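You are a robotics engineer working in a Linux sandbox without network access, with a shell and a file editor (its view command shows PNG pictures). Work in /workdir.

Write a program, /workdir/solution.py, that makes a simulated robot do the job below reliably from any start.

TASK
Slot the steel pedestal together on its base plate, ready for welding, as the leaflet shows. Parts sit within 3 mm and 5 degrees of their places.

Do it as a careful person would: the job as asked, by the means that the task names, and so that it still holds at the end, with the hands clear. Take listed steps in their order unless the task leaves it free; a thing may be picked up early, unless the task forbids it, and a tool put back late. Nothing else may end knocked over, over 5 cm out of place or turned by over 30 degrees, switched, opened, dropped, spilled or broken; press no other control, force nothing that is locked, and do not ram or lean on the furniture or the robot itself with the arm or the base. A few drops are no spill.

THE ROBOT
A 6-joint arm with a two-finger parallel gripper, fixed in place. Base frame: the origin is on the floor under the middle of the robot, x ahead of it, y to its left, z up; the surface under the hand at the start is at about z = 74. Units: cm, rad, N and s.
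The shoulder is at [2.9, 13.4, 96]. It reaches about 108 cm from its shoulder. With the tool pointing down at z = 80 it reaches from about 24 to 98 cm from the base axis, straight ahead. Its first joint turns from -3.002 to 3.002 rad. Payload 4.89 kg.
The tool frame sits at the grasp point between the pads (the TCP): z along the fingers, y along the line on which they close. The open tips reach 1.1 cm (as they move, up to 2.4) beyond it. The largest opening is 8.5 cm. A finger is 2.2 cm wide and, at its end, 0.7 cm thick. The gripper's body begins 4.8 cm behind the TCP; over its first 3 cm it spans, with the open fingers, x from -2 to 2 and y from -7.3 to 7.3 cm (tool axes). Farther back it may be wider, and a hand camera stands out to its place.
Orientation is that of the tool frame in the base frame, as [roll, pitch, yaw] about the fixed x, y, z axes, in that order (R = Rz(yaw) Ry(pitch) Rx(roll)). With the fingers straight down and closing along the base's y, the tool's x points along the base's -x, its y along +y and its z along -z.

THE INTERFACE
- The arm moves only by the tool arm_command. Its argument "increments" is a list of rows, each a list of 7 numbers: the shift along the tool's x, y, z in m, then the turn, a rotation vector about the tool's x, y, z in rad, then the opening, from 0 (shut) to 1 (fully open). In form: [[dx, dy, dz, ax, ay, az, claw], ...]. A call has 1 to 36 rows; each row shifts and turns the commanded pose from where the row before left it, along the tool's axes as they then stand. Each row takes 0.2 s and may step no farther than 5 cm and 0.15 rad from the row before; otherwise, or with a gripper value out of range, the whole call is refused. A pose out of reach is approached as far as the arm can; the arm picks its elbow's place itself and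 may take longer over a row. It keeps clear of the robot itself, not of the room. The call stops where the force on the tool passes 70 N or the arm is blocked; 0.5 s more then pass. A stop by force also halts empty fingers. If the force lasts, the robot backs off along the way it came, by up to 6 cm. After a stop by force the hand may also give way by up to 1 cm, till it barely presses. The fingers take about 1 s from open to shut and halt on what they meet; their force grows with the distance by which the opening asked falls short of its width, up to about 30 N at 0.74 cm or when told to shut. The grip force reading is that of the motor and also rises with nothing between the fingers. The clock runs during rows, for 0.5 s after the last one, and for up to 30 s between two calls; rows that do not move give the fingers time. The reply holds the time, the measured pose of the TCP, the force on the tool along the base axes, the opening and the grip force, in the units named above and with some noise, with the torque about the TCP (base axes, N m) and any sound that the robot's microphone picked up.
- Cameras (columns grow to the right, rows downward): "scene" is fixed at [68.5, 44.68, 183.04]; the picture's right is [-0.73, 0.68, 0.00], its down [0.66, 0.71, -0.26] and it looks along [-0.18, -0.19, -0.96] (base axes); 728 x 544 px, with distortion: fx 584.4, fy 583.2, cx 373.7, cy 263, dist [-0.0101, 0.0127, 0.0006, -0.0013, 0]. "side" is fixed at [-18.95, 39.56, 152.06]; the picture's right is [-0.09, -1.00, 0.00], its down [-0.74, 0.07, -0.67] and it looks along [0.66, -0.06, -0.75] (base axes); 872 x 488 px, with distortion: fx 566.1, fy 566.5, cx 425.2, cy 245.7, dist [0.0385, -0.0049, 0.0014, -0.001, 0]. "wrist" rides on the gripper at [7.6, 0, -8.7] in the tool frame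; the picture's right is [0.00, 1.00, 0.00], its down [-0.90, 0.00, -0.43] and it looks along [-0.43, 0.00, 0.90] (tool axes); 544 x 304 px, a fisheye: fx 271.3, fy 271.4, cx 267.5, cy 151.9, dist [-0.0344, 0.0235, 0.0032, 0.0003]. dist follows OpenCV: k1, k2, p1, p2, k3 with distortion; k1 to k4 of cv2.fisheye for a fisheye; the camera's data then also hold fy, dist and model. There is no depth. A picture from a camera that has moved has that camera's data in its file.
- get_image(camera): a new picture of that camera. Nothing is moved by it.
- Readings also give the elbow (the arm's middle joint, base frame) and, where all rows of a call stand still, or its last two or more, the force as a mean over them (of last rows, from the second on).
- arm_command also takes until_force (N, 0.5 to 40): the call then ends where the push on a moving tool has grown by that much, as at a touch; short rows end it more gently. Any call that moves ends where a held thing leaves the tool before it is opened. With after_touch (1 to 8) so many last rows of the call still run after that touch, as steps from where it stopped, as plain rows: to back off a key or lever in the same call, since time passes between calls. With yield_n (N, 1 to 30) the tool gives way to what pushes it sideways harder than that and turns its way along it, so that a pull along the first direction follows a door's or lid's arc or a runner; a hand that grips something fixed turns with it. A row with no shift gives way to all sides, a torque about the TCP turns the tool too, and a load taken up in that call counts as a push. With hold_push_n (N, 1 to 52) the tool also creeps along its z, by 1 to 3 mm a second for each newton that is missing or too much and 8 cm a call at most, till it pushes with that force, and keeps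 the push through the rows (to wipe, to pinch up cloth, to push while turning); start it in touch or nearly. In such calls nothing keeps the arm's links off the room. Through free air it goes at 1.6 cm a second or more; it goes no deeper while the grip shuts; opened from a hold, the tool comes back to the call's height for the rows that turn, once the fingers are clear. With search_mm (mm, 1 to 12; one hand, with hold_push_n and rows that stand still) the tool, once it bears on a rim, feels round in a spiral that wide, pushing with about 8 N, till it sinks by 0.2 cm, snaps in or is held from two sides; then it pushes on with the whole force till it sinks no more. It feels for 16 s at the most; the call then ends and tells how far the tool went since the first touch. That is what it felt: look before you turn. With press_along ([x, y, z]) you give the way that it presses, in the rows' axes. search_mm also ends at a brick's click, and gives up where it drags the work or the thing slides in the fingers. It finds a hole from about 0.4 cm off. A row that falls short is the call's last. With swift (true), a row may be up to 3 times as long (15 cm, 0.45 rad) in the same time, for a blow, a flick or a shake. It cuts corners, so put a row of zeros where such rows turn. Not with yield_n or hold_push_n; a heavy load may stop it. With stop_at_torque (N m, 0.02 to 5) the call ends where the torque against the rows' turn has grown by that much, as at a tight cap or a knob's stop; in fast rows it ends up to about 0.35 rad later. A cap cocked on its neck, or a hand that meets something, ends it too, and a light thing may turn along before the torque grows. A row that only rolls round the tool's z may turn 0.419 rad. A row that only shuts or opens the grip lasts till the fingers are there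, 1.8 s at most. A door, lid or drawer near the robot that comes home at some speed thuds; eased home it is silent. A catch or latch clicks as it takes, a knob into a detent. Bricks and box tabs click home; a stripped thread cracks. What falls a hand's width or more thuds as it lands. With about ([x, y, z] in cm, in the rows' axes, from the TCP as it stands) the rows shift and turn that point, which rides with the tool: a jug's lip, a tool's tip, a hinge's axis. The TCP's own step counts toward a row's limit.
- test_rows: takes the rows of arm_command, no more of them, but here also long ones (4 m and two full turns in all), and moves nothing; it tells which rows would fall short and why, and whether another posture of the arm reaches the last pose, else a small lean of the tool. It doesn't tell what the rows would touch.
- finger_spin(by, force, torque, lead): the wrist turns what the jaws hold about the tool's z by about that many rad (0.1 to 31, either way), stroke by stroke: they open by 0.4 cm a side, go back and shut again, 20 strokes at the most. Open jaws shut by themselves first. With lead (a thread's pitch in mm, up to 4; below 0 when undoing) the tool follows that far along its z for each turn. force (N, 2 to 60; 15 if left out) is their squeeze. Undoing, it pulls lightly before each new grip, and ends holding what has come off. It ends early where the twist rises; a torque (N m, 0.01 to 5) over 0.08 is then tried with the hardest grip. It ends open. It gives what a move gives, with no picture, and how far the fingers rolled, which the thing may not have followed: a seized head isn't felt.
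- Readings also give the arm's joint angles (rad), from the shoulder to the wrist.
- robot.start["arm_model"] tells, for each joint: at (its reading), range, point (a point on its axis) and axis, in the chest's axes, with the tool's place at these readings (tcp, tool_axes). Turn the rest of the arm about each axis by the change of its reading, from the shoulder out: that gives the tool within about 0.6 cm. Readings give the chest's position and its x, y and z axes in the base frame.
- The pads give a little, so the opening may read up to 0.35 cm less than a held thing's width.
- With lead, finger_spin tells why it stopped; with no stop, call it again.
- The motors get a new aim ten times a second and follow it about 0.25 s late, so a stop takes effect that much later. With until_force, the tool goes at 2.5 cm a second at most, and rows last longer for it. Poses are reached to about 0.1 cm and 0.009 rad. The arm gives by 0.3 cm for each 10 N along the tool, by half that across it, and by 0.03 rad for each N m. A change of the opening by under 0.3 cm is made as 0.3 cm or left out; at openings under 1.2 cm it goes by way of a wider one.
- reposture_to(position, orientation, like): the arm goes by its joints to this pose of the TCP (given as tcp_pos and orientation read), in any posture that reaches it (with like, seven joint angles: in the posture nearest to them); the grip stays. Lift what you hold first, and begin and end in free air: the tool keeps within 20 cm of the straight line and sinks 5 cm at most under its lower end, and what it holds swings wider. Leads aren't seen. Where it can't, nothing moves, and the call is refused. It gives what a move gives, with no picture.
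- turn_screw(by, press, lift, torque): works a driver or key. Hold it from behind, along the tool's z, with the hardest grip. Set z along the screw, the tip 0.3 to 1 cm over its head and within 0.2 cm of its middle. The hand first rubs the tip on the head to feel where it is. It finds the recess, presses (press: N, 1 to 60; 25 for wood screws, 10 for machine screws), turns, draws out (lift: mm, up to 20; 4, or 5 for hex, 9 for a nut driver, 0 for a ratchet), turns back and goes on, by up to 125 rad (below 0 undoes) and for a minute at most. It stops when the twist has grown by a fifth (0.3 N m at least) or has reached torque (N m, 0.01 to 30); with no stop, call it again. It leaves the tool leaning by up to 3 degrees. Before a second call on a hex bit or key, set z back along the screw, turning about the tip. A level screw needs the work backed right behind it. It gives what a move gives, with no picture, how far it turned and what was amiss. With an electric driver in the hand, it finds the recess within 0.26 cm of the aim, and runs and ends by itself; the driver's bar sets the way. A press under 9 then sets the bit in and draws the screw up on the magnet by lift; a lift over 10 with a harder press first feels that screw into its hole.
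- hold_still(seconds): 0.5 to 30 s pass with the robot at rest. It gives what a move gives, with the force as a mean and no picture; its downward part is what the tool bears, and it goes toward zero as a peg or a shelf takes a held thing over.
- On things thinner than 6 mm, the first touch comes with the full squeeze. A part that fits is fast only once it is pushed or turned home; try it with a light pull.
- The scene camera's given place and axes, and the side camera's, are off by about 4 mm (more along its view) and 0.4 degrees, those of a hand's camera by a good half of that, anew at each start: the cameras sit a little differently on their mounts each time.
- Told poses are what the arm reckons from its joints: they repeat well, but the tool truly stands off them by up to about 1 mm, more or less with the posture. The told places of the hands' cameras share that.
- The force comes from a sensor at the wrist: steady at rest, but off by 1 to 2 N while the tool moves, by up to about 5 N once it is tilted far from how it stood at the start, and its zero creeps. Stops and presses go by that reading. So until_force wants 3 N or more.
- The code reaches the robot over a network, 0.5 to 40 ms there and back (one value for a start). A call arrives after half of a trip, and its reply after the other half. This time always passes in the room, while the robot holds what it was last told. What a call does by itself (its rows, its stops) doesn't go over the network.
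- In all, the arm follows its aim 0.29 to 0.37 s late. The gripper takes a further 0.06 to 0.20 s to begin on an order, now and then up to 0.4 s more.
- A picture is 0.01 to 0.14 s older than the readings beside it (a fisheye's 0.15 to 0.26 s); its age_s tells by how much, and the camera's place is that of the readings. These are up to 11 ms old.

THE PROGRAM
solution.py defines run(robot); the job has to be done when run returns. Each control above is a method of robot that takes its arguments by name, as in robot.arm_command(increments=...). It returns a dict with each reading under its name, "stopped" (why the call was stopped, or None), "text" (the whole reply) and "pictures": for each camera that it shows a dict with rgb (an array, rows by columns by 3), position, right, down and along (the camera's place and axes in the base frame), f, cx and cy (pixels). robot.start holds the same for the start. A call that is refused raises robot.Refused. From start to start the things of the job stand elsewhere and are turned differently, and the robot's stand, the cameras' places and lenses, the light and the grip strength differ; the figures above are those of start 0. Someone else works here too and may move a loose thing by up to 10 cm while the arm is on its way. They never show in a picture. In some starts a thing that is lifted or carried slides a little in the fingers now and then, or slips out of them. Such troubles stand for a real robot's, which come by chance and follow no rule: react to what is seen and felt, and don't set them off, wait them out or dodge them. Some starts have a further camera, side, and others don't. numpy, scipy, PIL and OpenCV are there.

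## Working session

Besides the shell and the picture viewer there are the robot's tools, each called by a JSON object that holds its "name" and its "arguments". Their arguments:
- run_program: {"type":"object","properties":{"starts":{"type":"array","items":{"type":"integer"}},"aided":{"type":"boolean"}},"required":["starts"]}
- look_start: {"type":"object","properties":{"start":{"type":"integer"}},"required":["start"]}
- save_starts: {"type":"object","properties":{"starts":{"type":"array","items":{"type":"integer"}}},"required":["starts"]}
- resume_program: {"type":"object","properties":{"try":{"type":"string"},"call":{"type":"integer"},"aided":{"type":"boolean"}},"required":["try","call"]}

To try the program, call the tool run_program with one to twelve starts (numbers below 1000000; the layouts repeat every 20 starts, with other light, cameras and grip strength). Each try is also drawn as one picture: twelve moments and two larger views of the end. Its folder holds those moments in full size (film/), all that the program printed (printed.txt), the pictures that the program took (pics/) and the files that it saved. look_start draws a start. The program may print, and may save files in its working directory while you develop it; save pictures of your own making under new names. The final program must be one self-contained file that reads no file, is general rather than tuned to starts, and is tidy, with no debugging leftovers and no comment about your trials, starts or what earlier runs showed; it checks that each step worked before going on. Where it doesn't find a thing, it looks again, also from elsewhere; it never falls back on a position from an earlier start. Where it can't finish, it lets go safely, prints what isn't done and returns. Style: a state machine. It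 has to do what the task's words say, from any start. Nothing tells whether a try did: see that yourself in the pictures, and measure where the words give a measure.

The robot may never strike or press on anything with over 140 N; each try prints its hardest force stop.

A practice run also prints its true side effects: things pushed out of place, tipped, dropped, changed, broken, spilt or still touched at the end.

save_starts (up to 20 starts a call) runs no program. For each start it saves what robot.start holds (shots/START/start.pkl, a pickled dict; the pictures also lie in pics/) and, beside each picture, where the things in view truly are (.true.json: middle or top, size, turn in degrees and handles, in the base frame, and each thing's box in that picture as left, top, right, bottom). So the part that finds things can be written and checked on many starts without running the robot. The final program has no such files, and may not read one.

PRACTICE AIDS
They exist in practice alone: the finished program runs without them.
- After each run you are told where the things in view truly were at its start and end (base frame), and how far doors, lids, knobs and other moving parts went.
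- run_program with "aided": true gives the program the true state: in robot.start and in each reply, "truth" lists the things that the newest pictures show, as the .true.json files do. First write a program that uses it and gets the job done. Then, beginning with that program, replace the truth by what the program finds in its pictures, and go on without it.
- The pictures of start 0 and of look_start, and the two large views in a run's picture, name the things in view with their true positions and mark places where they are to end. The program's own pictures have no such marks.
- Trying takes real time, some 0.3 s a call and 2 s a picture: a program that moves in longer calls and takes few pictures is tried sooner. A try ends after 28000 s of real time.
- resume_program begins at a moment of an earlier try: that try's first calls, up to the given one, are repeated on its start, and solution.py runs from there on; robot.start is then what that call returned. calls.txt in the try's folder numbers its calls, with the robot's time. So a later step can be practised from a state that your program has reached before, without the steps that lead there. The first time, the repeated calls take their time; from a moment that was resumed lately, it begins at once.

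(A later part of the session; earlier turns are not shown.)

{"name": "run_program", "arguments": {"starts": [181,182,183,184,185,186,187,188,189,190,191,192], "aided": true}}

```text
start 181: the program ran to its end; ended at 1019 s after 517 calls; force stops 0; side effects: none; picture: runs/053_start181/film.png
truly, at the start (base frame, cm): long web middle [31.1, 67.9, 77.7], turned -45.0 degrees; long web middle [27.6, 64.3, 77.7], turned -45.0 degrees; cross rib middle [68.2, 30.8, 76.9], turned -45.0 degrees; cross rib middle [64.7, 27.2, 76.9], turned -45.0 degrees; cross rib middle [61.2, 23.7, 76.9], turned -45.0 degrees; end plate middle [19.1, 62.9, 77.4], turned -45.0 degrees; end plate middle [26.2, 55.9, 77.4], turned -45.0 degrees; slotted top plate middle [59.0, 14.5, 76.6], turned -45.0 degrees; wide bush middle [86.4, 31.6, 75.2], turned -49.0 degrees; wide bush middle [84.5, 24.7, 75.2], turned 63.0 degrees; lifting lug middle [15.2, 57.6, 76.8], turned -45.0 degrees; lifting lug middle [20.9, 52.0, 76.8], turned -45.0 degrees; corner boss middle [62.8, 37.1, 75.2], turned -129.0 degrees; corner boss middle [56.0, 6.9, 75.2], turned 64.0 degrees; corner boss middle [70.1, 46.6, 75.2], turned -121.0 degrees; corner boss middle [76.3, 5.5, 75.2], turned 17.0 degrees
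truly, at the end (base frame, cm): long web middle [44.6, 41.7, 77.3], turned -45.0 degrees; long web middle [47.4, 44.5, 77.3], turned -45.0 degrees; cross rib middle [42.1, 47.0, 77.5], turned 45.0 degrees; cross rib middle [46.0, 43.1, 77.5], turned 45.0 degrees; cross rib middle [49.9, 39.2, 77.5], turned 45.0 degrees; end plate middle [51.5, 37.6, 77.0], turned -135.0 degrees; end plate middle [40.5, 48.6, 77.0], turned -135.0 degrees; slotted top plate middle [46.0, 43.1, 80.2], turned -45.0 degrees; wide bush middle [47.9, 41.2, 80.8], turned -26.0 degrees; wide bush middle [44.1, 45.0, 80.8], turned 91.0 degrees; lifting lug middle [51.0, 38.2, 81.9], turned -135.0 degrees; lifting lug middle [41.1, 48.1, 81.9], turned -135.0 degrees; corner boss middle [35.0, 46.7, 75.3], turned -101.0 degrees; corner boss middle [42.4, 54.1, 75.3], turned 116.0 degrees; corner boss middle [57.0, 39.5, 75.3], turned -123.0 degrees; corner boss middle [49.6, 32.1, 75.3], turned 69.0 degrees
END real 1394 s; calls 517 pics 113 left []

start 182: the program ran to its end; ended at 1463 s after 738 calls; force stops 0; side effects: none; picture: runs/053_start182/film.png
truly, at the start (base frame, cm): long web middle [31.1, 60.8, 77.7], turned -45.0 degrees; long web middle [27.6, 57.3, 77.7], turned -45.0 degrees; cross rib middle [68.2, 23.7, 76.9], turned -45.0 degrees; cross rib middle [64.7, 20.2, 76.9], turned -45.0 degrees; cross rib middle [61.2, 16.6, 76.9], turned -45.0 degrees; end plate middle [19.1, 55.9, 77.4], turned -45.0 degrees; end plate middle [26.2, 48.8, 77.4], turned -45.0 degrees; slotted top plate middle [59.0, 7.4, 76.6], turned -45.0 degrees; wide bush middle [52.0, 49.1, 75.2], turned 174.0 degrees; wide bush middle [82.2, 30.7, 75.2], turned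 -117.0 degrees; lifting lug middle [15.2, 50.6, 76.8], turned -45.0 degrees; lifting lug middle [20.9, 44.9, 76.8], turned -45.0 degrees; corner boss middle [39.4, 25.8, 75.2], turned -24.0 degrees; corner boss middle [84.3, 11.5, 75.2], turned 65.0 degrees; corner boss middle [53.7, 2.1, 75.2], turned -159.0 degrees; corner boss middle [69.5, 31.7, 75.2], turned -105.0 degrees
truly, at the end (base frame, cm): long web middle [47.4, 37.5, 77.3], turned -45.0 degrees; long web middle [44.6, 34.7, 77.3], turned -45.0 degrees; cross rib middle [42.1, 40.0, 77.5], turned 45.0 degrees; cross rib middle [46.0, 36.1, 77.5], turned 45.0 degrees; cross rib middle [49.9, 32.2, 77.5], turned 45.0 degrees; end plate middle [51.5, 30.6, 77.0], turned -135.0 degrees; end plate middle [40.5, 41.6, 77.0], turned -135.0 degrees; slotted top plate middle [46.0, 36.1, 80.2], turned -45.0 degrees; wide bush middle [48.0, 34.2, 80.8], turned 164.0 degrees; wide bush middle [44.0, 38.1, 80.8], turned -68.0 degrees; lifting lug middle [51.0, 31.2, 81.9], turned -135.0 degrees; lifting lug middle [41.1, 41.1, 81.9], turned -135.0 degrees; corner boss middle [35.0, 39.6, 75.3], turned -1.0 degrees; corner boss middle [57.0, 32.5, 75.3], turned 83.0 degrees; corner boss middle [49.6, 25.1, 75.3], turned -110.0 degrees; corner boss middle [42.4, 47.0, 75.3], turned -74.0 degrees
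END real 2002 s; calls 738 pics 177 left []

start 183: the program ran to its end; ended at 1771 s after 909 calls; force stops 0; side effects: none; picture: runs/053_start183/film.png
truly, at the start (base frame, cm): long web middle [31.1, 67.9, 77.7], turned -45.0 degrees; long web middle [27.6, 64.4, 77.7], turned -45.0 degrees; cross rib middle [68.2, 30.8, 76.9], turned -45.0 degrees; cross rib middle [64.7, 27.2, 76.9], turned -45.0 degrees; cross rib middle [61.2, 23.7, 76.9], turned -45.0 degrees; end plate middle [19.1, 62.9, 77.4], turned -45.0 degrees; end plate middle [26.2, 55.9, 77.4], turned -45.0 degrees; slotted top plate middle [59.0, 14.5, 76.6], turned -45.0 degrees; wide bush middle [46.4, 26.5, 75.2], turned 55.0 degrees; wide bush middle [91.8, 19.4, 75.2], turned 125.0 degrees; lifting lug middle [15.2, 57.6, 76.8], turned -45.0 degrees; lifting lug middle [20.8, 52.0, 76.8], turned -45.0 degrees; corner boss middle [83.8, 30.2, 75.2], turned 40.0 degrees; corner boss middle [87.3, 27.5, 75.2], turned 75.0 degrees; corner boss middle [78.2, 42.6, 75.2], turned 54.0 degrees; corner boss middle [69.3, 3.0, 75.2], turned 110.0 degrees
truly, at the end (base frame, cm): long web middle [47.4, 44.6, 77.3], turned -45.0 degrees; long web middle [44.6, 41.7, 77.3], turned -45.0 degrees; cross rib middle [42.1, 47.0, 77.5], turned 45.0 degrees; cross rib middle [46.0, 43.2, 77.5], turned 45.0 degrees; cross rib middle [49.9, 39.3, 77.5], turned 45.0 degrees; end plate middle [51.5, 37.6, 77.0], turned -135.0 degrees; end plate middle [40.5, 48.6, 77.0], turned -135.0 degrees; slotted top plate middle [45.9, 43.2, 80.2], turned -45.0 degrees; wide bush middle [44.0, 45.1, 80.8], turned 64.0 degrees; wide bush middle [47.9, 41.3, 80.8], turned 153.0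 degrees; lifting lug middle [50.9, 38.2, 81.9], turned -135.0 degrees; lifting lug middle [41.0, 48.2, 81.9], turned -135.0 degrees; corner boss middle [42.4, 54.0, 75.3], turned 78.0 degrees; corner boss middle [35.0, 46.8, 75.3], turned 111.0 degrees; corner boss middle [56.9, 39.5, 75.3], turned 54.0 degrees; corner boss middle [49.6, 32.2, 75.3], turned 163.0 degrees
END real 2300 s; calls 909 pics 168 left []

start 184: the program ran to its end; ended at 1063 s after 580 calls; force stops 0; side effects: none; picture: runs/053_start184/film.png
truly, at the start (base frame, cm): long web middle [31.1, 75.0, 77.7], turned -45.0 degrees; long web middle [27.6, 71.4, 77.7], turned -45.0 degrees; cross rib middle [68.2, 37.8, 76.9], turned -45.0 degrees; cross rib middle [64.7, 34.3, 76.9], turned -45.0 degrees; cross rib middle [61.2, 30.8, 76.9], turned -45.0 degrees; end plate middle [19.1, 70.0, 77.4], turned -45.0 degrees; end plate middle [26.2, 62.9, 77.4], turned -45.0 degrees; slotted top plate middle [59.0, 21.6, 76.6], turned -45.0 degrees; wide bush middle [56.1, 11.5, 75.2], turned 18.0 degrees; wide bush middle [41.7, 30.4, 75.2], turned -35.0 degrees; lifting lug middle [15.2, 64.7, 76.8], turned -45.0 degrees; lifting lug middle [20.8, 59.0, 76.8], turned -45.0 degrees; corner boss middle [70.2, 6.8, 75.2], turned 51.0 degrees; corner boss middle [88.1, 39.3, 75.2], turned -145.0 degrees; corner boss middle [45.9, 26.5, 75.2], turned -1.0 degrees; corner boss middle [43.7, 37.4, 75.2], turned 92.0 degrees
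truly, at the end (base frame, cm): long web middle [44.5, 48.8, 77.3], turned -45.0 degrees; long web middle [47.3, 51.7, 77.3], turned -45.0 degrees; cross rib middle [42.0, 54.1, 77.5], turned 45.0 degrees; cross rib middle [45.9, 50.2, 77.5], turned -135.0 degrees; cross rib middle [49.8, 46.3, 77.5], turned 45.0 degrees; end plate middle [51.5, 44.7, 77.0], turned 45.0 degrees; end plate middle [40.4, 55.7, 77.0], turned -135.0 degrees; slotted top plate middle [45.9, 50.2, 80.2], turned -45.0 degrees; wide bush middle [47.9, 48.3, 80.8], turned 57.0 degrees; wide bush middle [44.0, 52.2, 80.8], turned -13.0 degrees; lifting lug middle [50.8, 45.3, 81.9], turned -135.0 degrees; lifting lug middle [40.9, 55.2, 81.9], turned -135.0 degrees; corner boss middle [42.4, 61.2, 75.3], turned 110.0 degrees; corner boss middle [49.6, 39.3, 75.3], turned -125.0 degrees; corner boss middle [35.0, 53.8, 75.3], turned 30.0 degrees; corner boss middle [56.9, 46.6, 75.3], turned 91.0 degrees
END real 1373 s; calls 580 pics 124 left []

start 185: the program ran to its end; ended at 921 s after 515 calls; force stops 0; side effects: none; picture: runs/053_start185/film.png
truly, at the start (base frame, cm): long web middle [38.2, 60.8, 77.7], turned -45.0 degrees; long web middle [34.6, 57.3, 77.7], turned -45.0 degrees; cross rib middle [75.3, 23.7, 76.9], turned -45.0 degrees; cross rib middle [71.8, 20.2, 76.9], turned -45.0 degrees; cross rib middle [68.2, 16.6, 76.9], turned -45.0 degrees; end plate middle [26.2, 55.9, 77.4], turned -45.0 degrees; end plate middle [33.2, 48.8, 77.4], turned -45.0 degrees; slotted top plate middle [66.1, 7.4, 76.6], turned -45.0 degrees; wide bush middle [80.5, 27.2, 75.2], turned -40.0 degrees; wide bush middle [54.1, 8.4, 75.2], turned -90.0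 degrees; lifting lug middle [22.3, 50.6, 76.8], turned -45.0 degrees; lifting lug middle [27.9, 44.9, 76.8], turned -45.0 degrees; corner boss middle [92.9, 15.3, 75.2], turned -144.0 degrees; corner boss middle [62.8, 1.9, 75.2], turned 26.0 degrees; corner boss middle [88.7, 20.9, 75.2], turned -19.0 degrees; corner boss middle [78.9, -0.8, 75.2], turned -141.0 degrees
truly, at the end (base frame, cm): long web middle [51.6, 34.6, 77.3], turned -45.0 degrees; long web middle [54.4, 37.5, 77.3], turned -45.0 degrees; cross rib middle [49.1, 39.9, 77.5], turned 45.0 degrees; cross rib middle [53.0, 36.1, 77.5], turned 45.0 degrees; cross rib middle [56.9, 32.2, 77.5], turned 45.0 degrees; end plate middle [58.5, 30.6, 77.0], turned -135.0 degrees; end plate middle [47.6, 41.6, 77.0], turned -135.0 degrees; slotted top plate middle [53.1, 36.0, 80.2], turned -45.0 degrees; wide bush middle [51.1, 38.0, 80.8], turned -31.0 degrees; wide bush middle [55.0, 34.1, 80.8], turned -60.0 degrees; lifting lug middle [58.0, 31.1, 81.9], turned -135.0 degrees; lifting lug middle [48.1, 41.0, 81.9], turned -135.0 degrees; corner boss middle [42.1, 39.7, 75.3], turned -114.0 degrees; corner boss middle [49.4, 47.1, 75.3], turned 66.0 degrees; corner boss middle [64.0, 32.5, 75.3], turned -73.0 degrees; corner boss middle [56.7, 25.1, 75.3], turned -81.0 degrees
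END real 1020 s; calls 515 pics 110 left []

start 186: the program ran to its end; ended at 1363 s after 718 calls; force stops 0; side effects: none; picture: runs/053_start186/film.png
truly, at the start (base frame, cm): long web middle [31.1, 60.8, 77.7], turned -45.0 degrees; long web middle [27.6, 57.3, 77.7], turned -45.0 degrees; cross rib middle [68.2, 23.7, 76.9], turned -45.0 degrees; cross rib middle [64.7, 20.2, 76.9], turned -45.0 degrees; cross rib middle [61.2, 16.6, 76.9], turned -45.0 degrees; end plate middle [19.1, 55.9, 77.4], turned -45.0 degrees; end plate middle [26.2, 48.8, 77.4], turned -45.0 degrees; slotted top plate middle [59.0, 7.4, 76.6], turned -45.0 degrees; wide bush middle [80.5, 2.2, 75.2], turned 57.0 degrees; wide bush middle [70.5, 30.3, 75.2], turned -144.0 degrees; lifting lug middle [15.2, 50.6, 76.8], turned -45.0 degrees; lifting lug middle [20.9, 44.9, 76.8], turned -45.0 degrees; corner boss middle [77.2, 30.3, 75.2], turned -113.0 degrees; corner boss middle [81.6, 20.4, 75.2], turned 40.0 degrees; corner boss middle [55.4, 25.0, 75.2], turned -33.0 degrees; corner boss middle [82.0, -3.2, 75.2], turned 33.0 degrees
truly, at the end (base frame, cm): long web middle [44.5, 34.7, 77.3], turned -45.0 degrees; long web middle [47.4, 37.5, 77.3], turned -45.0 degrees; cross rib middle [42.1, 40.0, 77.5], turned 44.0 degrees; cross rib middle [46.0, 36.1, 77.5], turned 45.0 degrees; cross rib middle [49.8, 32.2, 77.5], turned 45.0 degrees; end plate middle [51.5, 30.6, 77.0], turned -135.0 degrees; end plate middle [40.5, 41.6, 77.0], turned -135.0 degrees; slotted top plate middle [46.0, 36.1, 80.2], turned -45.0 degrees; wide bush middle [48.0, 34.1, 80.8], turned 87.0 degrees; wide bush middle [44.1, 38.0, 80.8], turned -123.0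 degrees; lifting lug middle [50.9, 31.1, 81.9], turned 45.0 degrees; lifting lug middle [41.1, 41.0, 81.9], turned -135.0 degrees; corner boss middle [42.4, 47.0, 75.3], turned -84.0 degrees; corner boss middle [35.0, 39.7, 75.3], turned 68.0 degrees; corner boss middle [49.6, 25.1, 75.3], turned 27.0 degrees; corner boss middle [57.0, 32.5, 75.3], turned 62.0 degrees
END real 1767 s; calls 718 pics 121 left []

start 187: the program ran to its end; ended at 1914 s after 904 calls; force stops 0; side effects: none; picture: runs/053_start187/film.png
truly, at the start (base frame, cm): long web middle [34.6, 57.3, 77.7], turned -45.0 degrees; long web middle [31.1, 53.7, 77.7], turned -45.0 degrees; cross rib middle [71.8, 20.2, 76.9], turned -45.0 degrees; cross rib middle [68.2, 16.6, 76.9], turned -45.0 degrees; cross rib middle [64.7, 13.1, 76.9], turned -45.0 degrees; end plate middle [22.6, 52.3, 77.4], turned -45.0 degrees; end plate middle [29.7, 45.3, 77.4], turned -45.0 degrees; slotted top plate middle [62.6, 3.9, 76.6], turned -45.0 degrees; wide bush middle [84.6, 5.2, 75.2], turned 136.0 degrees; wide bush middle [37.3, 24.3, 75.2], turned -55.0 degrees; lifting lug middle [18.7, 47.0, 76.8], turned -45.0 degrees; lifting lug middle [24.4, 41.4, 76.8], turned -45.0 degrees; corner boss middle [84.7, 22.1, 75.2], turned -147.0 degrees; corner boss middle [88.7, 0.0, 75.2], turned 146.0 degrees; corner boss middle [46.4, 11.8, 75.2], turned -7.0 degrees; corner boss middle [46.0, 20.3, 75.2], turned -55.0 degrees
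truly, at the end (base frame, cm): long web middle [50.9, 33.9, 77.3], turned -45.0 degrees; long web middle [48.1, 31.1, 77.3], turned -45.0 degrees; cross rib middle [45.6, 36.4, 77.5], turned 45.0 degrees; cross rib middle [49.5, 32.5, 77.5], turned 45.0 degrees; cross rib middle [53.4, 28.6, 77.5], turned 45.0 degrees; end plate middle [55.0, 27.0, 77.0], turned -135.0 degrees; end plate middle [44.0, 38.0, 77.0], turned -135.0 degrees; slotted top plate middle [49.5, 32.5, 80.2], turned -45.0 degrees; wide bush middle [51.5, 30.6, 80.8], turned 167.0 degrees; wide bush middle [47.6, 34.5, 80.8], turned -52.0 degrees; lifting lug middle [54.5, 27.6, 81.9], turned -135.0 degrees; lifting lug middle [44.5, 37.5, 81.9], turned -135.0 degrees; corner boss middle [53.1, 21.6, 75.3], turned -107.0 degrees; corner boss middle [60.5, 28.9, 75.3], turned 167.0 degrees; corner boss middle [45.9, 43.5, 75.3], turned 39.0 degrees; corner boss middle [38.6, 36.1, 75.3], turned -33.0 degrees
END real 2413 s; calls 904 pics 222 left []

start 188: the program ran to its end; ended at 1129 s after 574 calls; force stops 0; side effects: none; picture: runs/053_start188/film.png
truly, at the start (base frame, cm): long web middle [27.6, 71.4, 77.7], turned -45.0 degrees; long web middle [24.0, 67.9, 77.7], turned -45.0 degrees; cross rib middle [64.7, 34.3, 76.9], turned -45.0 degrees; cross rib middle [61.2, 30.8, 76.9], turned -45.0 degrees; cross rib middle [57.6, 27.2, 76.9], turned -45.0 degrees; end plate middle [15.6, 66.5, 77.4], turned -45.0 degrees; end plate middle [22.6, 59.4, 77.4], turned -45.0 degrees; slotted top plate middle [55.5, 18.0, 76.6], turned -45.0 degrees; wide bush middle [84.9, 16.8, 75.2], turned 91.0 degrees; wide bush middle [68.7, 37.0, 75.2], turned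 -24.0 degrees; lifting lug middle [11.7, 61.2, 76.8], turned -45.0 degrees; lifting lug middle [17.3, 55.5, 76.8], turned -45.0 degrees; corner boss middle [63.6, 47.0, 75.2], turned 98.0 degrees; corner boss middle [42.6, 21.9, 75.2], turned 92.0 degrees; corner boss middle [67.0, 8.2, 75.2], turned -118.0 degrees; corner boss middle [77.8, 31.0, 75.2], turned -131.0 degrees
truly, at the end (base frame, cm): long web middle [41.0, 45.3, 77.3], turned -45.0 degrees; long web middle [43.9, 48.1, 77.3], turned -45.0 degrees; cross rib middle [38.6, 50.6, 77.5], turned 45.0 degrees; cross rib middle [42.5, 46.7, 77.5], turned 45.0 degrees; cross rib middle [46.4, 42.8, 77.5], turned 45.0 degrees; end plate middle [47.9, 41.2, 77.0], turned -135.0 degrees; end plate middle [37.0, 52.2, 77.0], turned -135.0 degrees; slotted top plate middle [42.5, 46.7, 80.2], turned -45.0 degrees; wide bush middle [44.4, 44.7, 80.8], turned 121.0 degrees; wide bush middle [40.5, 48.6, 80.8], turned -4.0 degrees; lifting lug middle [47.4, 41.7, 81.9], turned -135.0 degrees; lifting lug middle [37.6, 51.6, 81.9], turned -135.0 degrees; corner boss middle [31.5, 50.3, 75.3], turned 118.0 degrees; corner boss middle [46.1, 35.7, 75.3], turned 112.0 degrees; corner boss middle [53.4, 43.1, 75.3], turned -88.0 degrees; corner boss middle [38.8, 57.6, 75.3], turned -92.0 degrees
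END real 1564 s; calls 574 pics 140 left []

start 189: the program ran to its end; ended at 1249 s after 680 calls; force stops 0; side effects: none; picture: runs/053_start189/film.png
truly, at the start (base frame, cm): long web middle [41.7, 71.4, 77.7], turned -45.0 degrees; long web middle [38.2, 67.9, 77.7], turned -45.0 degrees; cross rib middle [78.8, 34.3, 76.9], turned -45.0 degrees; cross rib middle [75.3, 30.8, 76.9], turned -45.0 degrees; cross rib middle [71.8, 27.2, 76.9], turned -45.0 degrees; end plate middle [29.7, 66.5, 77.4], turned -45.0 degrees; end plate middle [36.8, 59.4, 77.4], turned -45.0 degrees; slotted top plate middle [69.7, 18.0, 76.6], turned -45.0 degrees; wide bush middle [80.8, 41.4, 75.2], turned -162.0 degrees; wide bush middle [91.3, 43.9, 75.2], turned -61.0 degrees; lifting lug middle [25.8, 61.2, 76.8], turned -45.0 degrees; lifting lug middle [31.5, 55.5, 76.8], turned -45.0 degrees; corner boss middle [88.0, 11.5, 75.2], turned -46.0 degrees; corner boss middle [65.4, 34.9, 75.2], turned 75.0 degrees; corner boss middle [46.0, 40.8, 75.2], turned -162.0 degrees; corner boss middle [65.6, 11.3, 75.2], turned -23.0 degrees
truly, at the end (base frame, cm): long web middle [55.2, 45.3, 77.3], turned -45.0 degrees; long web middle [58.0, 48.1, 77.3], turned -45.0 degrees; cross rib middle [52.7, 50.6, 77.5], turned 45.0 degrees; cross rib middle [56.6, 46.7, 77.5], turned 45.0 degrees; cross rib middle [60.5, 42.8, 77.5], turned 45.0 degrees; end plate middle [51.1, 52.1, 77.0], turned -135.0 degrees; end plate middle [62.1, 41.2, 77.0], turned -135.0 degrees; slotted top plate middle [56.6, 46.7, 80.2], turned -45.0 degrees; wide bush middle [54.7, 48.6, 80.8], turned -142.0 degrees; wide bush middle [58.5, 44.7, 80.8], turned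 -87.0 degrees; lifting lug middle [61.5, 41.7, 81.9], turned -135.0 degrees; lifting lug middle [51.6, 51.6, 81.9], turned -135.0 degrees; corner boss middle [67.6, 43.1, 75.3], turned -16.0 degrees; corner boss middle [53.0, 57.7, 75.3], turned 135.0 degrees; corner boss middle [45.6, 50.3, 75.3], turned -172.0 degrees; corner boss middle [60.2, 35.7, 75.3], turned 27.0 degrees
END real 1519 s; calls 680 pics 149 left []

start 190: the program ran to its end; ended at 1009 s after 560 calls; force stops 0; side effects: none; picture: runs/053_start190/film.png
truly, at the start (base frame, cm): long web middle [20.5, 71.4, 77.7], turned -45.0 degrees; long web middle [17.0, 67.9, 77.7], turned -45.0 degrees; cross rib middle [57.6, 34.3, 76.9], turned -45.0 degrees; cross rib middle [54.1, 30.8, 76.9], turned -45.0 degrees; cross rib middle [50.6, 27.2, 76.9], turned -45.0 degrees; end plate middle [8.5, 66.5, 77.4], turned -45.0 degrees; end plate middle [15.5, 59.4, 77.4], turned -45.0 degrees; slotted top plate middle [48.4, 18.0, 76.6], turned -45.0 degrees; wide bush middle [57.4, 39.9, 75.2], turned 112.0 degrees; wide bush middle [63.4, 34.3, 75.2], turned -30.0 degrees; lifting lug middle [4.6, 61.2, 76.8], turned -45.0 degrees; lifting lug middle [10.2, 55.5, 76.8], turned -45.0 degrees; corner boss middle [73.8, 42.0, 75.2], turned 26.0 degrees; corner boss middle [70.4, 28.8, 75.2], turned 170.0 degrees; corner boss middle [60.4, 7.9, 75.2], turned -5.0 degrees; corner boss middle [45.1, 11.4, 75.2], turned 92.0 degrees
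truly, at the end (base frame, cm): long web middle [34.0, 45.3, 77.3], turned -45.0 degrees; long web middle [36.8, 48.1, 77.3], turned -45.0 degrees; cross rib middle [31.5, 50.6, 77.5], turned 45.0 degrees; cross rib middle [35.4, 46.7, 77.5], turned 45.0 degrees; cross rib middle [39.3, 42.8, 77.5], turned 45.0 degrees; end plate middle [40.9, 41.2, 77.0], turned -135.0 degrees; end plate middle [29.9, 52.2, 77.0], turned -135.0 degrees; slotted top plate middle [35.4, 46.7, 80.2], turned -45.0 degrees; wide bush middle [37.3, 44.8, 80.8], turned 123.0 degrees; wide bush middle [33.4, 48.6, 80.8], turned -10.0 degrees; lifting lug middle [40.3, 41.8, 81.9], turned -135.0 degrees; lifting lug middle [30.4, 51.7, 81.9], turned -135.0 degrees; corner boss middle [46.3, 43.1, 75.3], turned 40.0 degrees; corner boss middle [31.8, 57.6, 75.3], turned -154.0 degrees; corner boss middle [39.0, 35.7, 75.3], turned 46.0 degrees; corner boss middle [24.4, 50.3, 75.3], turned 112.0 degrees
END real 1305 s; calls 560 pics 110 left []

start 191: the program ran to its end; ended at 1142 s after 588 calls; force stops 0; side effects: none; picture: runs/053_start191/film.png
truly, at the start (base frame, cm): long web middle [34.6, 64.3, 77.7], turned -45.0 degrees; long web middle [31.1, 60.8, 77.7], turned -45.0 degrees; cross rib middle [71.8, 27.2, 76.9], turned -45.0 degrees; cross rib middle [68.2, 23.7, 76.9], turned -45.0 degrees; cross rib middle [64.7, 20.2, 76.9], turned -45.0 degrees; end plate middle [22.6, 59.4, 77.4], turned -45.0 degrees; end plate middle [29.7, 52.3, 77.4], turned -45.0 degrees; slotted top plate middle [62.6, 11.0, 76.6], turned -45.0 degrees; wide bush middle [51.1, 22.2, 75.2], turned -156.0 degrees; wide bush middle [58.9, 3.3, 75.2], turned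 -115.0 degrees; lifting lug middle [18.7, 54.1, 76.8], turned -45.0 degrees; lifting lug middle [24.4, 48.4, 76.8], turned -45.0 degrees; corner boss middle [83.9, 8.0, 75.2], turned -53.0 degrees; corner boss middle [91.3, 16.5, 75.2], turned 132.0 degrees; corner boss middle [44.5, 28.6, 75.2], turned -124.0 degrees; corner boss middle [63.7, 31.5, 75.2], turned 110.0 degrees
truly, at the end (base frame, cm): long web middle [48.1, 38.2, 77.3], turned -45.0 degrees; long web middle [50.9, 41.0, 77.3], turned -45.0 degrees; cross rib middle [45.6, 43.5, 77.5], turned 45.0 degrees; cross rib middle [49.5, 39.6, 77.5], turned 45.0 degrees; cross rib middle [53.4, 35.7, 77.5], turned 45.0 degrees; end plate middle [55.0, 34.1, 77.0], turned -135.0 degrees; end plate middle [44.0, 45.1, 77.0], turned -135.0 degrees; slotted top plate middle [49.5, 39.6, 80.2], turned -45.0 degrees; wide bush middle [47.6, 41.6, 80.8], turned -135.0 degrees; wide bush middle [51.5, 37.7, 80.8], turned -76.0 degrees; lifting lug middle [54.4, 34.6, 81.9], turned -135.0 degrees; lifting lug middle [44.5, 44.6, 81.9], turned -135.0 degrees; corner boss middle [45.9, 50.6, 75.3], turned 25.0 degrees; corner boss middle [60.5, 36.0, 75.3], turned 149.0 degrees; corner boss middle [38.5, 43.2, 75.3], turned -104.0 degrees; corner boss middle [53.1, 28.7, 75.3], turned 89.0 degrees
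END real 1519 s; calls 588 pics 142 left []

start 192: the program ran to its end; ended at 1176 s after 650 calls; force stops 0; side effects: none; picture: runs/053_start192/film.png
truly, at the start (base frame, cm): long web middle [27.6, 64.3, 77.7], turned -45.0 degrees; long web middle [24.0, 60.8, 77.7], turned -45.0 degrees; cross rib middle [64.7, 27.2, 76.9], turned -45.0 degrees; cross rib middle [61.2, 23.7, 76.9], turned -45.0 degrees; cross rib middle [57.6, 20.2, 76.9], turned -45.0 degrees; end plate middle [15.6, 59.4, 77.4], turned -45.0 degrees; end plate middle [22.6, 52.3, 77.4], turned -45.0 degrees; slotted top plate middle [55.5, 11.0, 76.6], turned -45.0 degrees; wide bush middle [46.3, 9.8, 75.2], turned 89.0 degrees; wide bush middle [38.7, 26.7, 75.2], turned -48.0 degrees; lifting lug middle [11.7, 54.1, 76.8], turned -45.0 degrees; lifting lug middle [17.3, 48.4, 76.8], turned -45.0 degrees; corner boss middle [72.4, 30.6, 75.2], turned 7.0 degrees; corner boss middle [78.4, 26.6, 75.2], turned 49.0 degrees; corner boss middle [56.6, 41.6, 75.2], turned 156.0 degrees; corner boss middle [54.1, 1.6, 75.2], turned 30.0 degrees
truly, at the end (base frame, cm): long web middle [41.0, 38.2, 77.3], turned -45.0 degrees; long web middle [43.8, 41.0, 77.3], turned -45.0 degrees; cross rib middle [38.6, 43.5, 77.5], turned -135.0 degrees; cross rib middle [42.4, 39.6, 77.5], turned 45.0 degrees; cross rib middle [46.3, 35.7, 77.5], turned 45.0 degrees; end plate middle [47.9, 34.1, 77.0], turned -135.0 degrees; end plate middle [36.9, 45.1, 77.0], turned -135.0 degrees; slotted top plate middle [42.4, 39.6, 80.2], turned -45.0 degrees; wide bush middle [40.5, 41.6, 80.8], turned 127.0 degrees; wide bush middle [44.4, 37.7, 80.8], turned -39.0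 degrees; lifting lug middle [47.3, 34.6, 81.9], turned -135.0 degrees; lifting lug middle [37.5, 44.6, 81.9], turned -135.0 degrees; corner boss middle [31.5, 43.2, 75.3], turned 37.0 degrees; corner boss middle [46.0, 28.7, 75.3], turned 62.0 degrees; corner boss middle [53.4, 36.0, 75.3], turned 156.0 degrees; corner boss middle [38.9, 50.6, 75.3], turned -135.0 degrees
END real 1567 s; calls 650 pics 148 left []
```

```bash
cd /workdir && cp final_v6c.py solution.py && python3 sm.py 053 | cut -c1-150 | grep -v "^  [0-9]*   plan  lean 0 w 0.4" | sed 's/err \[.*\] tilt/tilt/; s/stopped in row [0-9]*: the held thing left the tool.*/REAL DROP/' | head -150
```

```text
##### 053_start181 w1 r1 r1 r1 p1 p1 p1 b1 b1 l1 l1 b1 b1 b1 b1 | scans 5 exam 13 base [] maxF 19.0 left []
  107 NOTE injected drop of long web at row 5/15
  115   found long web [-21.7, -1.56, 1.6] [-3.3, 0.0, 90.0] tilt 90
  116   plan  lean 0 w 5 to [26.5, -12.6, 3.1] roll 90.0
  132   found long web [26.47, -12.69, 3.1] [-0.4, -0.0, 90.0] tilt 90
  133   plan scoop lean 90 w 0.4 to [0.0, -2.0, 3.3] roll 0.0
  149 NOTE injected drop of long web at row 10/12
  157   found long web [0.11, -2.08, 3.43] [0.1, 0.0, -0.0] tilt 0
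  275 NOTE injected drop of top plate at row 2/19
  283   found top plate [26.74, -11.06, 2.59] [0.4, -0.0, 0.0] tilt 0
  284   plan  lean 0 w 5.6 to [0.0, 0.0, 6.25] roll 0.0
##### 053_start182 w1 w1 r1 r1 r1 p1 p1 p1 b1 b1 l1 l1 b1 b1 b1 b1 | scans 27 exam 24 base [] maxF 6.9 left []
  88 NOTE injected drop of long web at row 11/14
  121   found long web [-15.58, 3.63, 1.53] [177.5, -2.6, 90.0] tilt 90
  122   plan  lean 3 w 5 to [31.5, -9.4, 3.1] roll 90.0
  136   found long web [-15.59, 3.59, 1.51] [179.2, -2.4, 89.6] tilt 90
  137   plan  lean 2 w 5 to [31.5, -9.4, 3.1] roll 90.0
  145 trouble: REAL DROP
  167   found long web [-1.58, -0.28, 1.2] [179.6, 0.0, 90.0] tilt 90
  168   plan  lean 0 w 5 to [31.5, -9.4, 3.1] roll 90.0
  175 trouble: REAL DROP
  181   found long web [-1.58, -0.27, 1.2] [179.2, 0.0, 90.0] tilt 90
  182   plan  lean 0 w 5 to [31.5, -9.4, 3.1] roll 90.0
  198   found long web [31.65, -9.29, 3.1] [-179.8, 0.0, 90.0] tilt 90
  199   plan scoop lean 90 w 0.4 to [0.0, -2.0, 3.3] roll 0.0
  286 trouble: REAL DROP
  297   found cross rib [23.12, 2.01, 3.9] [5.4, 0.0, -0.0] tilt 0
  384 NOTE injected drop of top plate at row 6/19
  392   found top plate [9.14, -11.45, 2.27] [177.9, -4.1, -0.5] tilt 4
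  393   plan  lean 4 w 5.6 to [0.0, 0.0, 6.25] roll 0.0
  400 NOTE injected drop of top plate at row 4/11
  408   found top plate [6.95, -8.34, 1.99] [178.9, -0.1, 15.2] tilt 15
  409   plan  lean 15 w 5.6 to [0.0, 0.0, 6.25] roll 0.0
  456 trouble: REAL DROP
  508   found wide bush [23.15, 18.99, 1.23] [61.9, 3.0, 68.4] tilt 63
  509   plan  lean 57 w 2.5 to [-2.75, 0.0, 6.85] roll 0.0
##### 053_start183 w1 w1 r1 r1 r1 p1 p1 p1 b1(sl0.26) b2 l1 l1 b1 b1 b1 b29(sl0.89)[-0.18,0.34]FAIL b3[0.05,-0.1] | scans 6 exam 26 base [] maxF 11.4 
  76 NOTE injected drop of long web at row 2/13
  89   found long web [-25.78, -1.33, 1.6] [0.1, -0.0, 90.0] tilt 90
  90   plan shove lean 0 w 0 to [-17.78, -1.31, 1.6] roll 90.0
  109   found long web [-24.31, -1.3, 1.6] [-0.1, -0.0, 90.0] tilt 90
  110   plan shove lean 0 w 0 to [-8.31, -1.32, 1.6] roll 90.0
  125   found long web [-9.88, -1.2, 1.2] [0.0, 0.0, 90.0] tilt 90
  126   plan  lean 0 w 5 to [26.5, -12.6, 3.1] roll 90.0
  142   found long web [26.47, -12.53, 3.1] [-0.0, -0.0, 90.0] tilt 90
  143   plan scoop lean 90 w 0.4 to [0.0, -2.0, 3.3] roll 0.0
  159 NOTE injected drop of long web at row 3/12
  167   found long web [15.53, -4.45, 3.56] [177.6, 18.2, 88.6] tilt 89
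  168   plan scoop lean 89 w 0.4 to [0.0, -2.0, 3.3] roll 0.0
  180 trouble: the plate did not come to stand
  186   found long web [14.04, -10.97, 2.23] [-0.4, -11.5, 75.2] tilt 75
  187   plan  lean 19 w 5 to [26.5, -12.6, 3.1] roll 90.0
  194 trouble: REAL DROP
  200   found long web [13.94, -11.14, 2.24] [-0.3, -11.5, 74.9] tilt 75
  201   plan  lean 19 w 5 to [26.5, -12.6, 3.1] roll 90.0
  217   found long web [26.41, -12.61, 3.1] [-0.2, -0.0, 90.0] tilt 90
  218   plan scoop lean 90 w 0.4 to [-0.0, -2.0, 3.3] roll 0.0
  237 NOTE injected drop of long web at row 3/12
  245   found long web [15.45, -6.65, 1.47] [-174.6, 2.5, 90.0] tilt 90
  246   plan  lean 2 w 5 to [31.5, -9.4, 3.1] roll 90.0
  262   found long web [31.52, -9.42, 3.1] [-179.8, 0.0, 90.0] tilt 90
  263   plan scoop lean 90 w 0.4 to [0.0, -2.0, 3.3] roll 0.0
  303 trouble: REAL DROP
  314   found long web [-27.98, 6.98, 3.61] [-0.1, 0.0, -0.0] tilt 0
  468 trouble: REAL DROP
  487   found wide bush [30.49, 9.26, 2.65] [0.1, 0.0, -0.0] tilt 0
  488   plan  lean 0 w 2.5 to [2.75, 0.0, 6.85] roll 0.0
  681 == put_aside corner boss call 849 t=1678.3 w=1.96
  693   found corner boss [-0.05, -14.06, 1.25] [1.7, -0.0, -0.0] tilt 0
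  694   plan  lean 0 w 2.0 to [-10.3, 5.2, 1.35] roll 0.0
##### 053_start184 w1 w1 r1 r1(sl2.08) r1 p1 p1(sl0.34) p1 b1 b1 l1 l1 b1 b1 b1 b1 | scans 9 exam 14 base ['([-0.02, -0.03], 0.1)'] maxF 13.3 left []
  141 NOTE injected drop of cross rib at row 7/19
  149   found cross rib [11.15, 1.19, 1.2] [-133.8, -0.0, 90.0] tilt 90
  150   plan  lean 0 w 5 to [26.5, -9.2, 3.1] roll 90.0
  166   found cross rib [26.57, -9.2, 3.1] [179.9, -0.0, 90.0] tilt 90
  167   plan scoop lean 90 w 0.4 to [0.0, -0.0, 3.5] roll 0.0
  202 NOTE injected drop of cross rib at row 9/19
  210   found cross rib [9.22, 3.06, 3.46] [-127.8, -0.1, 9.1] tilt 8
  211   plan  lean 9 w 0.4 to [-5.5, 0.0, 3.5] roll 0.0
  260 NOTE injected drop of end plate at row 17/24
  281   found end plate [5.61, -13.82, 0.2] [-112.3, -0.0, 90.0] tilt 90
  282   plan  lean 0 w 5 to [24.4, -9.65, 3.1] roll 90.0
  298   found end plate [24.4, -9.62, 3.1] [-179.6, -0.0, 90.0] tilt 90
  299   plan scoop lean 90 w 0.4 to [7.75, -0.02, 3.05] roll 0.0
##### 053_start185 w1 w1 r1 r1 r1 p1 p1 p1 b1 b1 l1 l1 b1 b1 b1 b1 | scans 7 exam 11 base [] maxF 3.2 left []
  302 NOTE injected drop of corner boss at row 10/13
  332   found corner boss [15.9, 5.92, 1.25] [2.4, -0.0, -180.0] tilt 180
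  333   plan  lean 45 w 2.0 to [24.5, 4.5, 2.37] roll -90.0
  350   found corner boss [24.52, 4.48, 2.37] [-91.7, 0.0, 90.0] tilt 90
  351   plan  lean 45 w 2.0 to [24.5, -0.5, 2.65] roll 0.0
  368   found corner boss [24.61, -0.54, 2.65] [-0.0, 0.0, 0.0] tilt 0
  369   plan  lean 0 w 2.0 to [10.3, 5.2, 1.35] roll 0.0
##### 053_start186 w1 w1 r1 r2(sl0.36) r1 p1 p32(sl2.93)[-0.08,0.33]FAIL p1 p1 b1 b1 l1(sl0.34) l1 b5[-0.03,-0.09] b1 b1(sl0.63) b1 | scans 3 exam 14 
  89 NOTE injected drop of long web at row 9/19
  97   found long web [-8.64, -8.68, 0.83] [1.3, 0.0, 101.8] tilt 102
  98   plan  lean 12 w 5 to [26.5, -12.6, 3.1] roll 90.0
  114   found long web [26.52, -12.65, 3.1] [-0.3, -0.0, 90.0] tilt 90
  115   plan scoop lean 90 w 0.4 to [0.0, -2.0, 3.3] roll 0.0
  239 NOTE injected drop of end plate at row 6/24
  247   found end plate [-15.63, -4.65, 1.09] [162.0, -13.6, 93.6] tilt 94
  248   plan  lean 14 w 5.9 to [24.4, -9.65, 3.1] roll 90.0
  264   found end plate [24.5, -9.56, 3.1] [180.0, -0.0, 90.0] tilt 90
  265   plan scoop lean 90 w 0.4 to [7.8, 0.01, 3.05] roll 0.0
  284 NOTE injected drop of end plate at row 1/17
  338 == put_aside end plate call 410 t=831.3 w=0.38
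  349   found end plate [21.5, -0.52, 4.35] [0.0, 0.0, 0.0] tilt 0
  455 trouble: REAL DROP
  461   found lifting lug [5.9, -14.74, 0.2] [67.4, 0.0, 90.0] tilt 90
  462   plan  lean 0 w 3.8 to [-18.1, -10.0, 1.6] roll 90.0
  478   found lifting lug [-18.11, -9.95, 1.6] [89.6, -0.0, 90.0] tilt 90
  479   plan scoop lean 90 w 0.4 to [7.03, 0.01, 7.9] roll 0.0
##### 053_start187 w0(sl4.24)FAIL w27[0.01,-0.04] w1(sl0.19) r1 r1 r1 p1(sl0.4) p1 p1 b1 b1 l1 l1 b1 b1 b1(sl0.94) b1 | scans 56 exam 30 base [] maxF 
  96 trouble: the part is not between the fingers
  115   found long web [-4.92, 5.58, 1.2] [-179.3, -0.0, 90.0] tilt 90
  116   plan  lean 0 w 5 to [31.5, -9.4, 3.1] roll 90.0
  132   found long web [31.56, -9.35, 3.1] [179.9, -0.0, 90.0] tilt 90
  133   plan scoop lean 90 w 0.4 to [0.0, -2.0, 3.3] roll 0.0
  198 NOTE injected drop of long web at row 7/13
  206   found long web [-10.54, 1.62, 1.2] [7.3, 0.0, 90.0] tilt 90
  207   plan  lean 0 w 5 to [-18.7, 4.0, 1.6] roll 90.0
  223   found long web [-18.66, 4.03, 1.6] [89.8, 0.0, 90.0] tilt 90
  224   plan scoop lean 90 w 0.4 to [0.0, 2.0, 3.3] roll 0.0
  267 NOTE injected drop of cross rib at row 14/18
  377   found cross rib [8.97, -0.52, 3.47] [-105.0, 0.8, 9.5] tilt 0
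  378   plan  lean 10 w 0.4 to [5.5, 0.0, 3.5] roll 0.0
  385 NOTE injected drop of cross rib at row 4/8
  468   found cross rib [8.41, -0.04, 3.5] [89.2, 0.0, -0.0] tilt 0
  573 trouble: REAL DROP
  592   found top plate [24.23, -11.23, 2.65] [0.1, -0.0, 0.0] tilt 0
  593   plan  lean 0 w 5.6 to [0.0, 0.0, 6.25] roll 0.0
  601 trouble: REAL DROP
  623   found top plate [17.04, -11.26, 1.65] [-0.6, -9.4, 0.2] tilt 9
  624   plan  lean 9 w 5.6 to [0.0, 0.0, 6.25] roll 0.0
##### 053_start188 w1 w1(sl0.37) r1(sl1.84) r1 r1 p1 p1 p1 b1 b1 l1 l1 b1 b1 b1 b1 | scans 24 exam 15 base [] maxF 12.5 left []
  92 NOTE injected drop of long web at row 12/19
  100   found long web [-4.72, -12.73, 0.2] [-5.1, 0.0, 90.0] tilt 90
  101   plan  lean 0 w 5 to [26.5, -12.6, 3.1] roll 90.0
  117   found long web [26.55, -12.53, 3.1] [0.0, -0.0, 90.0] tilt 90
  118   plan scoop lean 90 w 0.4 to [0.0, -2.0, 3.3] roll 0.0
  172 NOTE injected drop of cross rib at row 12/19
  265   found cross rib [18.59, 1.57, 3.9] [21.4, -0.0, -0.0] tilt 0
  332 NOTE injected drop of end plate at row 19/24
  340   found end plate [7.84, -6.28, 3.95] [90.2, -0.0, -0.0] tilt 0
##### 053_start189 w1 w1(sl0.39) r1 r1 r1 p1 p1 p1 b1 b1 l1 l1 b1 b1 b1 b1 | scans 12 exam 20 base [] maxF 9.2 left []
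  187 NOTE injected drop of end plate at row 6/18
  195   found end plate [-15.62, -1.02, 1.13] [164.1, -13.4, 93.6] tilt 94
  196   plan  lean 14 w 5.9 to [24.4, -12.35, 3.1] roll 90.0
  204 trouble: REAL DROP
  210   found end plate [9.93, -11.65, 0.2] [57.9, -0.0, 90.0] tilt 90
  211   plan  lean 0 w 5.9 to [24.4, -12.35, 3.1] roll 90.0
```

```bash
cd /workdir && sed -n '80,100p;134,190p' runs/053_start187/full.txt | cut -c1-175
```

```text
   [75] pic wrist tcp [6.05, -14.02, 13.56] 
   [77] pic wrist tcp [7.85, -13.09, 13.53] 
     find ('corner boss', [6.0, -11.6, 0.7], 'corner boss [6.23, -11.15, 1.25] ypr [-1.2, 0.0, -0.0]', 'TRUE-exp [0.03, -0.01, -0.06] at [6.26, -11.16, 1.19] yaw -55.0 tilt 0'
     plan ('long web [-28.0, 2.0, 3.7] ypr [0.0, 0.0, 0.0]', ('', 'pick', '[-28.0, 2.0, 5.6] lean 0 twist -83', 'w', 0.4, 'tips', [0.0, 0.0, -3.2], 'to', 'long web [0.0, 2.0, 
== approach long web call 78 t=149.9 w=8.53
   [80] pic wrist tcp [-28.07, 1.94, 10.13] TRUE-exp [0.1, -0.09, -0.01] at [-27.9, 1.91, 3.69] yaw -45.0 tilt 0
     fit_edges ([0.056, -0.012, 0.0, -0.001, -0.0, 0.0], 0.83)
== grasp long web call 80 t=159.0 w=1.84
   [85] t=165.6 5 at [-27.98, 2.03, 5.65] F [-0.2, 0.9, -0.4] M [-0.13, -0.04, 0.02] w 1.84 | None
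== carry long web call 87 t=168.6 w=0.41
   [89] pic wrist tcp [0.04, 2.12, 9.52] TRUE-exp [-4.66, -0.13, -2.57] at [-4.63, 1.99, 4.99] yaw -44.0 tilt 13
     fit_edges ([0.018, 0.009, -0.0, -0.001], 0.99)
== insert long web call 89 t=173.9 w=0.41
   [91] t=176.5 5 at [0.61, 2.67, 9.5] F [-0.8, 1.2, 0.1] M [-0.1, -0.05, 0.0] w 0.41 | r 3: F
     PROBE long web False off [0.59, 0.67, 4.24] touches 0 slide 4.24
   [93] t=180.7 4 at [0.62, 2.65, 6.84] F [0.0, 1.0, 0.2] M [-0.14, 0.02, 0.02] w 1.27 | None
trouble: the part is not between the fingers
== recover long web call 94 t=182.1 w=0.0
== examine  call 96 t=185.3 w=1.0 lead 1.00 [0.6, 2.7, 0.7]
   [98] pic wrist tcp [-1.12, 1.26, 14.65] 
   [100] pic wrist tcp [0.67, 0.41, 14.61] 
== approach long web call 138 t=317.1 w=8.53
   [140] pic wrist tcp [31.56, -2.8, 7.26] TRUE-exp [0.08, -0.03, -0.01] at [31.65, -9.38, 3.09] yaw -45.0 tilt 90
     fit_edges ([-0.035, -0.005, -0.0, -0.001, -0.0, -0.0], 0.93)
== scoop long web call 140 t=336.4 w=1.89
   [141] t=338.1  at [31.55, -4.7, 5.72] F [3.2, -0.7, 0.3] M [0.02, 0.25, -0.34] w 1.89 | None
   [142] t=339.1  at [31.57, -4.69, 5.59] F [3.0, -0.8, 0.3] M [0.04, 0.23, -0.31] w 1.89 | None
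   [143] t=340.1  at [31.55, -4.69, 5.71] F [3.1, -0.8, 1.1] M [0.1, 0.18, -0.31] w 1.89 | None
   [144] t=341.2  at [31.67, -4.65, 5.6] F [3.1, -0.7, 0.6] M [0.02, 0.22, -0.32] w 1.89 | None
   [145] t=343.2 5 at [31.6, -6.15, 4.31] F [3.0, -0.4, 0.4] M [0.01, 0.21, -0.28] w 1.89 | None
   [146] t=344.8  at [31.61, -6.1, 4.55] F [3.4, -0.1, 7.1] M [-0.3, 0.58, -0.4] w 1.11 | None
   [147] t=348.2  at [31.64, -7.13, 7.84] F [3.1, -0.5, -2.6] M [0.01, 0.23, -0.33] w 0.41 | None
   [148] t=349.4  at [31.64, -7.12, 7.84] F [2.9, -0.5, -2.6] M [0.0, 0.21, -0.31] w 0.41 | None
   [149] t=352.6  at [31.59, -12.74, 10.77] F [0.0, 0.8, -3.1] M [-0.14, -0.01, -0.01] w 0.41 | None
   [150] t=354.5 4 at [31.56, -12.74, 10.08] F [-0.4, 0.7, -2.7] M [-0.11, -0.07, 0.02] w 0.41 | r 7: F
   [151] t=356.1  at [31.56, -12.74, 10.09] F [-0.5, 0.6, -0.1] M [-0.1, -0.08, 0.03] w 1.27 | None
== grasp long web call 151 t=356.1 w=1.27
   [153] t=358.6 5 at [31.53, -12.74, 7.99] F [-0.3, 0.5, 0.3] M [-0.1, -0.05, 0.04] w 1.27 | None
== carry long web call 155 t=361.8 w=0.41
   [157] pic wrist tcp [0.04, -2.0, 9.2] TRUE-exp [0.05, -0.03, -0.01] at [0.11, -2.04, 7.29] yaw -45.0 tilt 0
     fit_edges ([0.021, 0.034, 0.0, -0.001], 1.0)
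== insert long web call 157 t=368.4 w=0.41
   [160] t=375.0 5 at [-0.64, -2.61, 6.07] F [-0.2, 0.4, -2.1] M [-0.08, -0.03, 0.01] w 0.41 | r 18: F
   [163] t=379.0 5 at [-0.01, -2.05, 6.0] F [-0.2, 0.7, -2.6] M [-0.13, -0.04, 0.0] w 0.41 | r 5: F
   [165] t=382.5 5 at [-0.04, -1.9, 6.09] F [-0.6, 0.5, -2.2] M [-0.1, -0.08, 0.03] w 0.41 | r 8: F
   [170] t=389.3 5 at [-0.2, -1.98, 6.12] F [-0.6, 0.8, -2.2] M [-0.14, -0.1, 0.03] w 0.41 | r 9: F
   [172] t=393.1 5 at [-0.64, -2.58, 6.1] F [-0.3, 0.5, -2.3] M [-0.09, -0.06, 0.02] w 0.41 | r 9: F
   [174] t=397.1 5 at [0.11, -1.97, 6.04] F [-0.3, 0.2, -2.4] M [-0.04, -0.06, 0.02] w 0.41 | r 9: F
   [177] t=401.8 5 at [-0.16, -2.17, 6.1] F [-0.5, 0.6, -1.9] M [-0.12, -0.08, 0.02] w 0.41 | r 9: F
   [179] t=405.5 5 at [0.11, -2.12, 6.12] F [-0.6, 0.6, -2.0] M [-0.12, -0.08, 0.04] w 0.41 | r 9: F
   [181] t=409.1 5 at [0.11, -1.83, 6.07] F [-0.8, 0.5, -2.1] M [-0.11, -0.11, 0.04] w 0.41 | r 9: F
   [186] t=415.8 5 at [-0.08, -2.24, 6.1] F [-0.4, 0.6, -2.0] M [-0.11, -0.04, 0.04] w 0.41 | r 8: F
   [188] t=419.3 5 at [-0.62, -2.62, 6.11] F [-0.4, 0.6, -2.3] M [-0.11, -0.06, 0.03] w 0.41 | r 8: F
   [192] t=425.3 5 at [-0.13, -1.77, 6.11] F [-0.8, 0.5, -1.9] M [-0.11, -0.11, 0.03] w 0.41 | r 9: F
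   [197] t=432.0 5 at [0.26, -2.05, 6.12] F [-0.3, 0.7, -2.0] M [-0.13, -0.03, 0.01] w 0.41 | r 9: F
   [202] t=438.8 5 at [0.09, -2.24, 6.11] F [-0.7, 0.6, -1.9] M [-0.12, -0.12, 0.02] w 0.41 | r 9: F
   [205] t=443.4 5 at [-0.32, -2.08, 6.1] F [-0.6, 0.5, -2.3] M [-0.11, -0.1, 0.03] w 0.41 | r 9: F
   [209] t=449.1 5 at [-0.29, -1.85, 6.12] F [-0.3, 0.7, -2.0] M [-0.13, -0.04, 0.04] w 0.41 | r 9: F
   [211] t=453.0 5 at [-0.6, -2.62, 6.12] F [-0.5, 0.5, -2.2] M [-0.09, -0.08, 0.03] w 0.41 | r 9: F
   [216] t=460.0 5 at [0.31, -1.87, 6.08] F [-0.9, 0.6, -2.2] M [-0.09, -0.13, 0.01] w 0.41 | r 9: F
   [220] t=465.6 5 at [-0.02, -1.68, 6.1] F [-0.2, 0.5, -2.6] M [-0.09, -0.05, 0.02] w 0.41 | r 9: F
   [223] t=470.3 5 at [0.23, -2.24, 6.09] F [-0.7, 0.4, -2.2] M [-0.08, -0.09, 0.03] w 0.41 | r 9: F
   [228] t=477.0 5 at [0.11, -1.71, 6.09] F [-0.5, 0.6, -2.0] M [-0.12, -0.07, 0.01] w 0.41 | r 8: F
   [231] t=481.6 5 at [-0.3, -2.27, 6.1] F [-0.7, 0.5, -2.2] M [-0.09, -0.09, 0.02] w 0.41 | r 8: F
   [233] t=485.1 5 at [-0.63, -2.59, 6.12] F [-0.7, 0.6, -2.5] M [-0.09, -0.1, 0.02] w 0.41 | r 8: F
   [237] t=490.8 5 at [0.06, -2.36, 6.1] F [-0.5, 0.5, -2.3] M [-0.1, -0.09, 0.01] w 0.41 | r 9: F
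   [242] t=497.6 5 at [-0.35, -1.6, 6.08] F [-0.1, 0.7, -2.6] M [-0.11, -0.04, 0.02] w 0.41 | r 9: F
   [247] t=504.5 5 at [-0.16, -2.36, 6.09] F [-0.5, 0.1, -2.0] M [-0.04, -0.08, 0.03] w 0.41 | r 8: F
   [252] t=511.3 5 at [-0.46, -1.97, 6.1] F [-0.6, 0.9, -2.0] M [-0.16, -0.11, 0.02] w 0.41 | r 9: F
   [256] t=517.2 5 at [-0.02, -2.02, 5.96] F [2.6, -0.3, -3.4] M [-0.21, -0.21, -0.02] w 0.41 | r 10: F
   [257] t=519.2 14 at [-0.01, -2.04, 5.17] F [0.3, -2.2, 9.6] M [-0.1, -0.06, 0.02] w 0.41 | None
     PROBE long web True off [0.01, -0.04, -0.03] touches 27 slide -0.03
== release long web call 257 t=519.2 w=0.41
   [258] t=521.1  at [-0.01, -2.04, 5.17] F [-0.8, 0.5, 0.2] M [-0.1, -0.11, 0.02] w 1.27 | None
   [259] t=522.7  at [-0.1, -2.07, 8.61] F [-0.5, 0.3, -0.2] M [-0.07, -0.07, 0.01] w 1.27 | None
== inspect  call 259 t=522.7 w=1.27
   [261] pic wrist tcp [-0.1, -2.06, 12.64] TRUE-exp [0.04, -0.11, -0.01] at [0.04, -2.11, 3.29] yaw -45.0 tilt 0
     fit_edges ([0.074, -0.047, 0.0, 0.001, 0.0, -0.0], 0.88)
```

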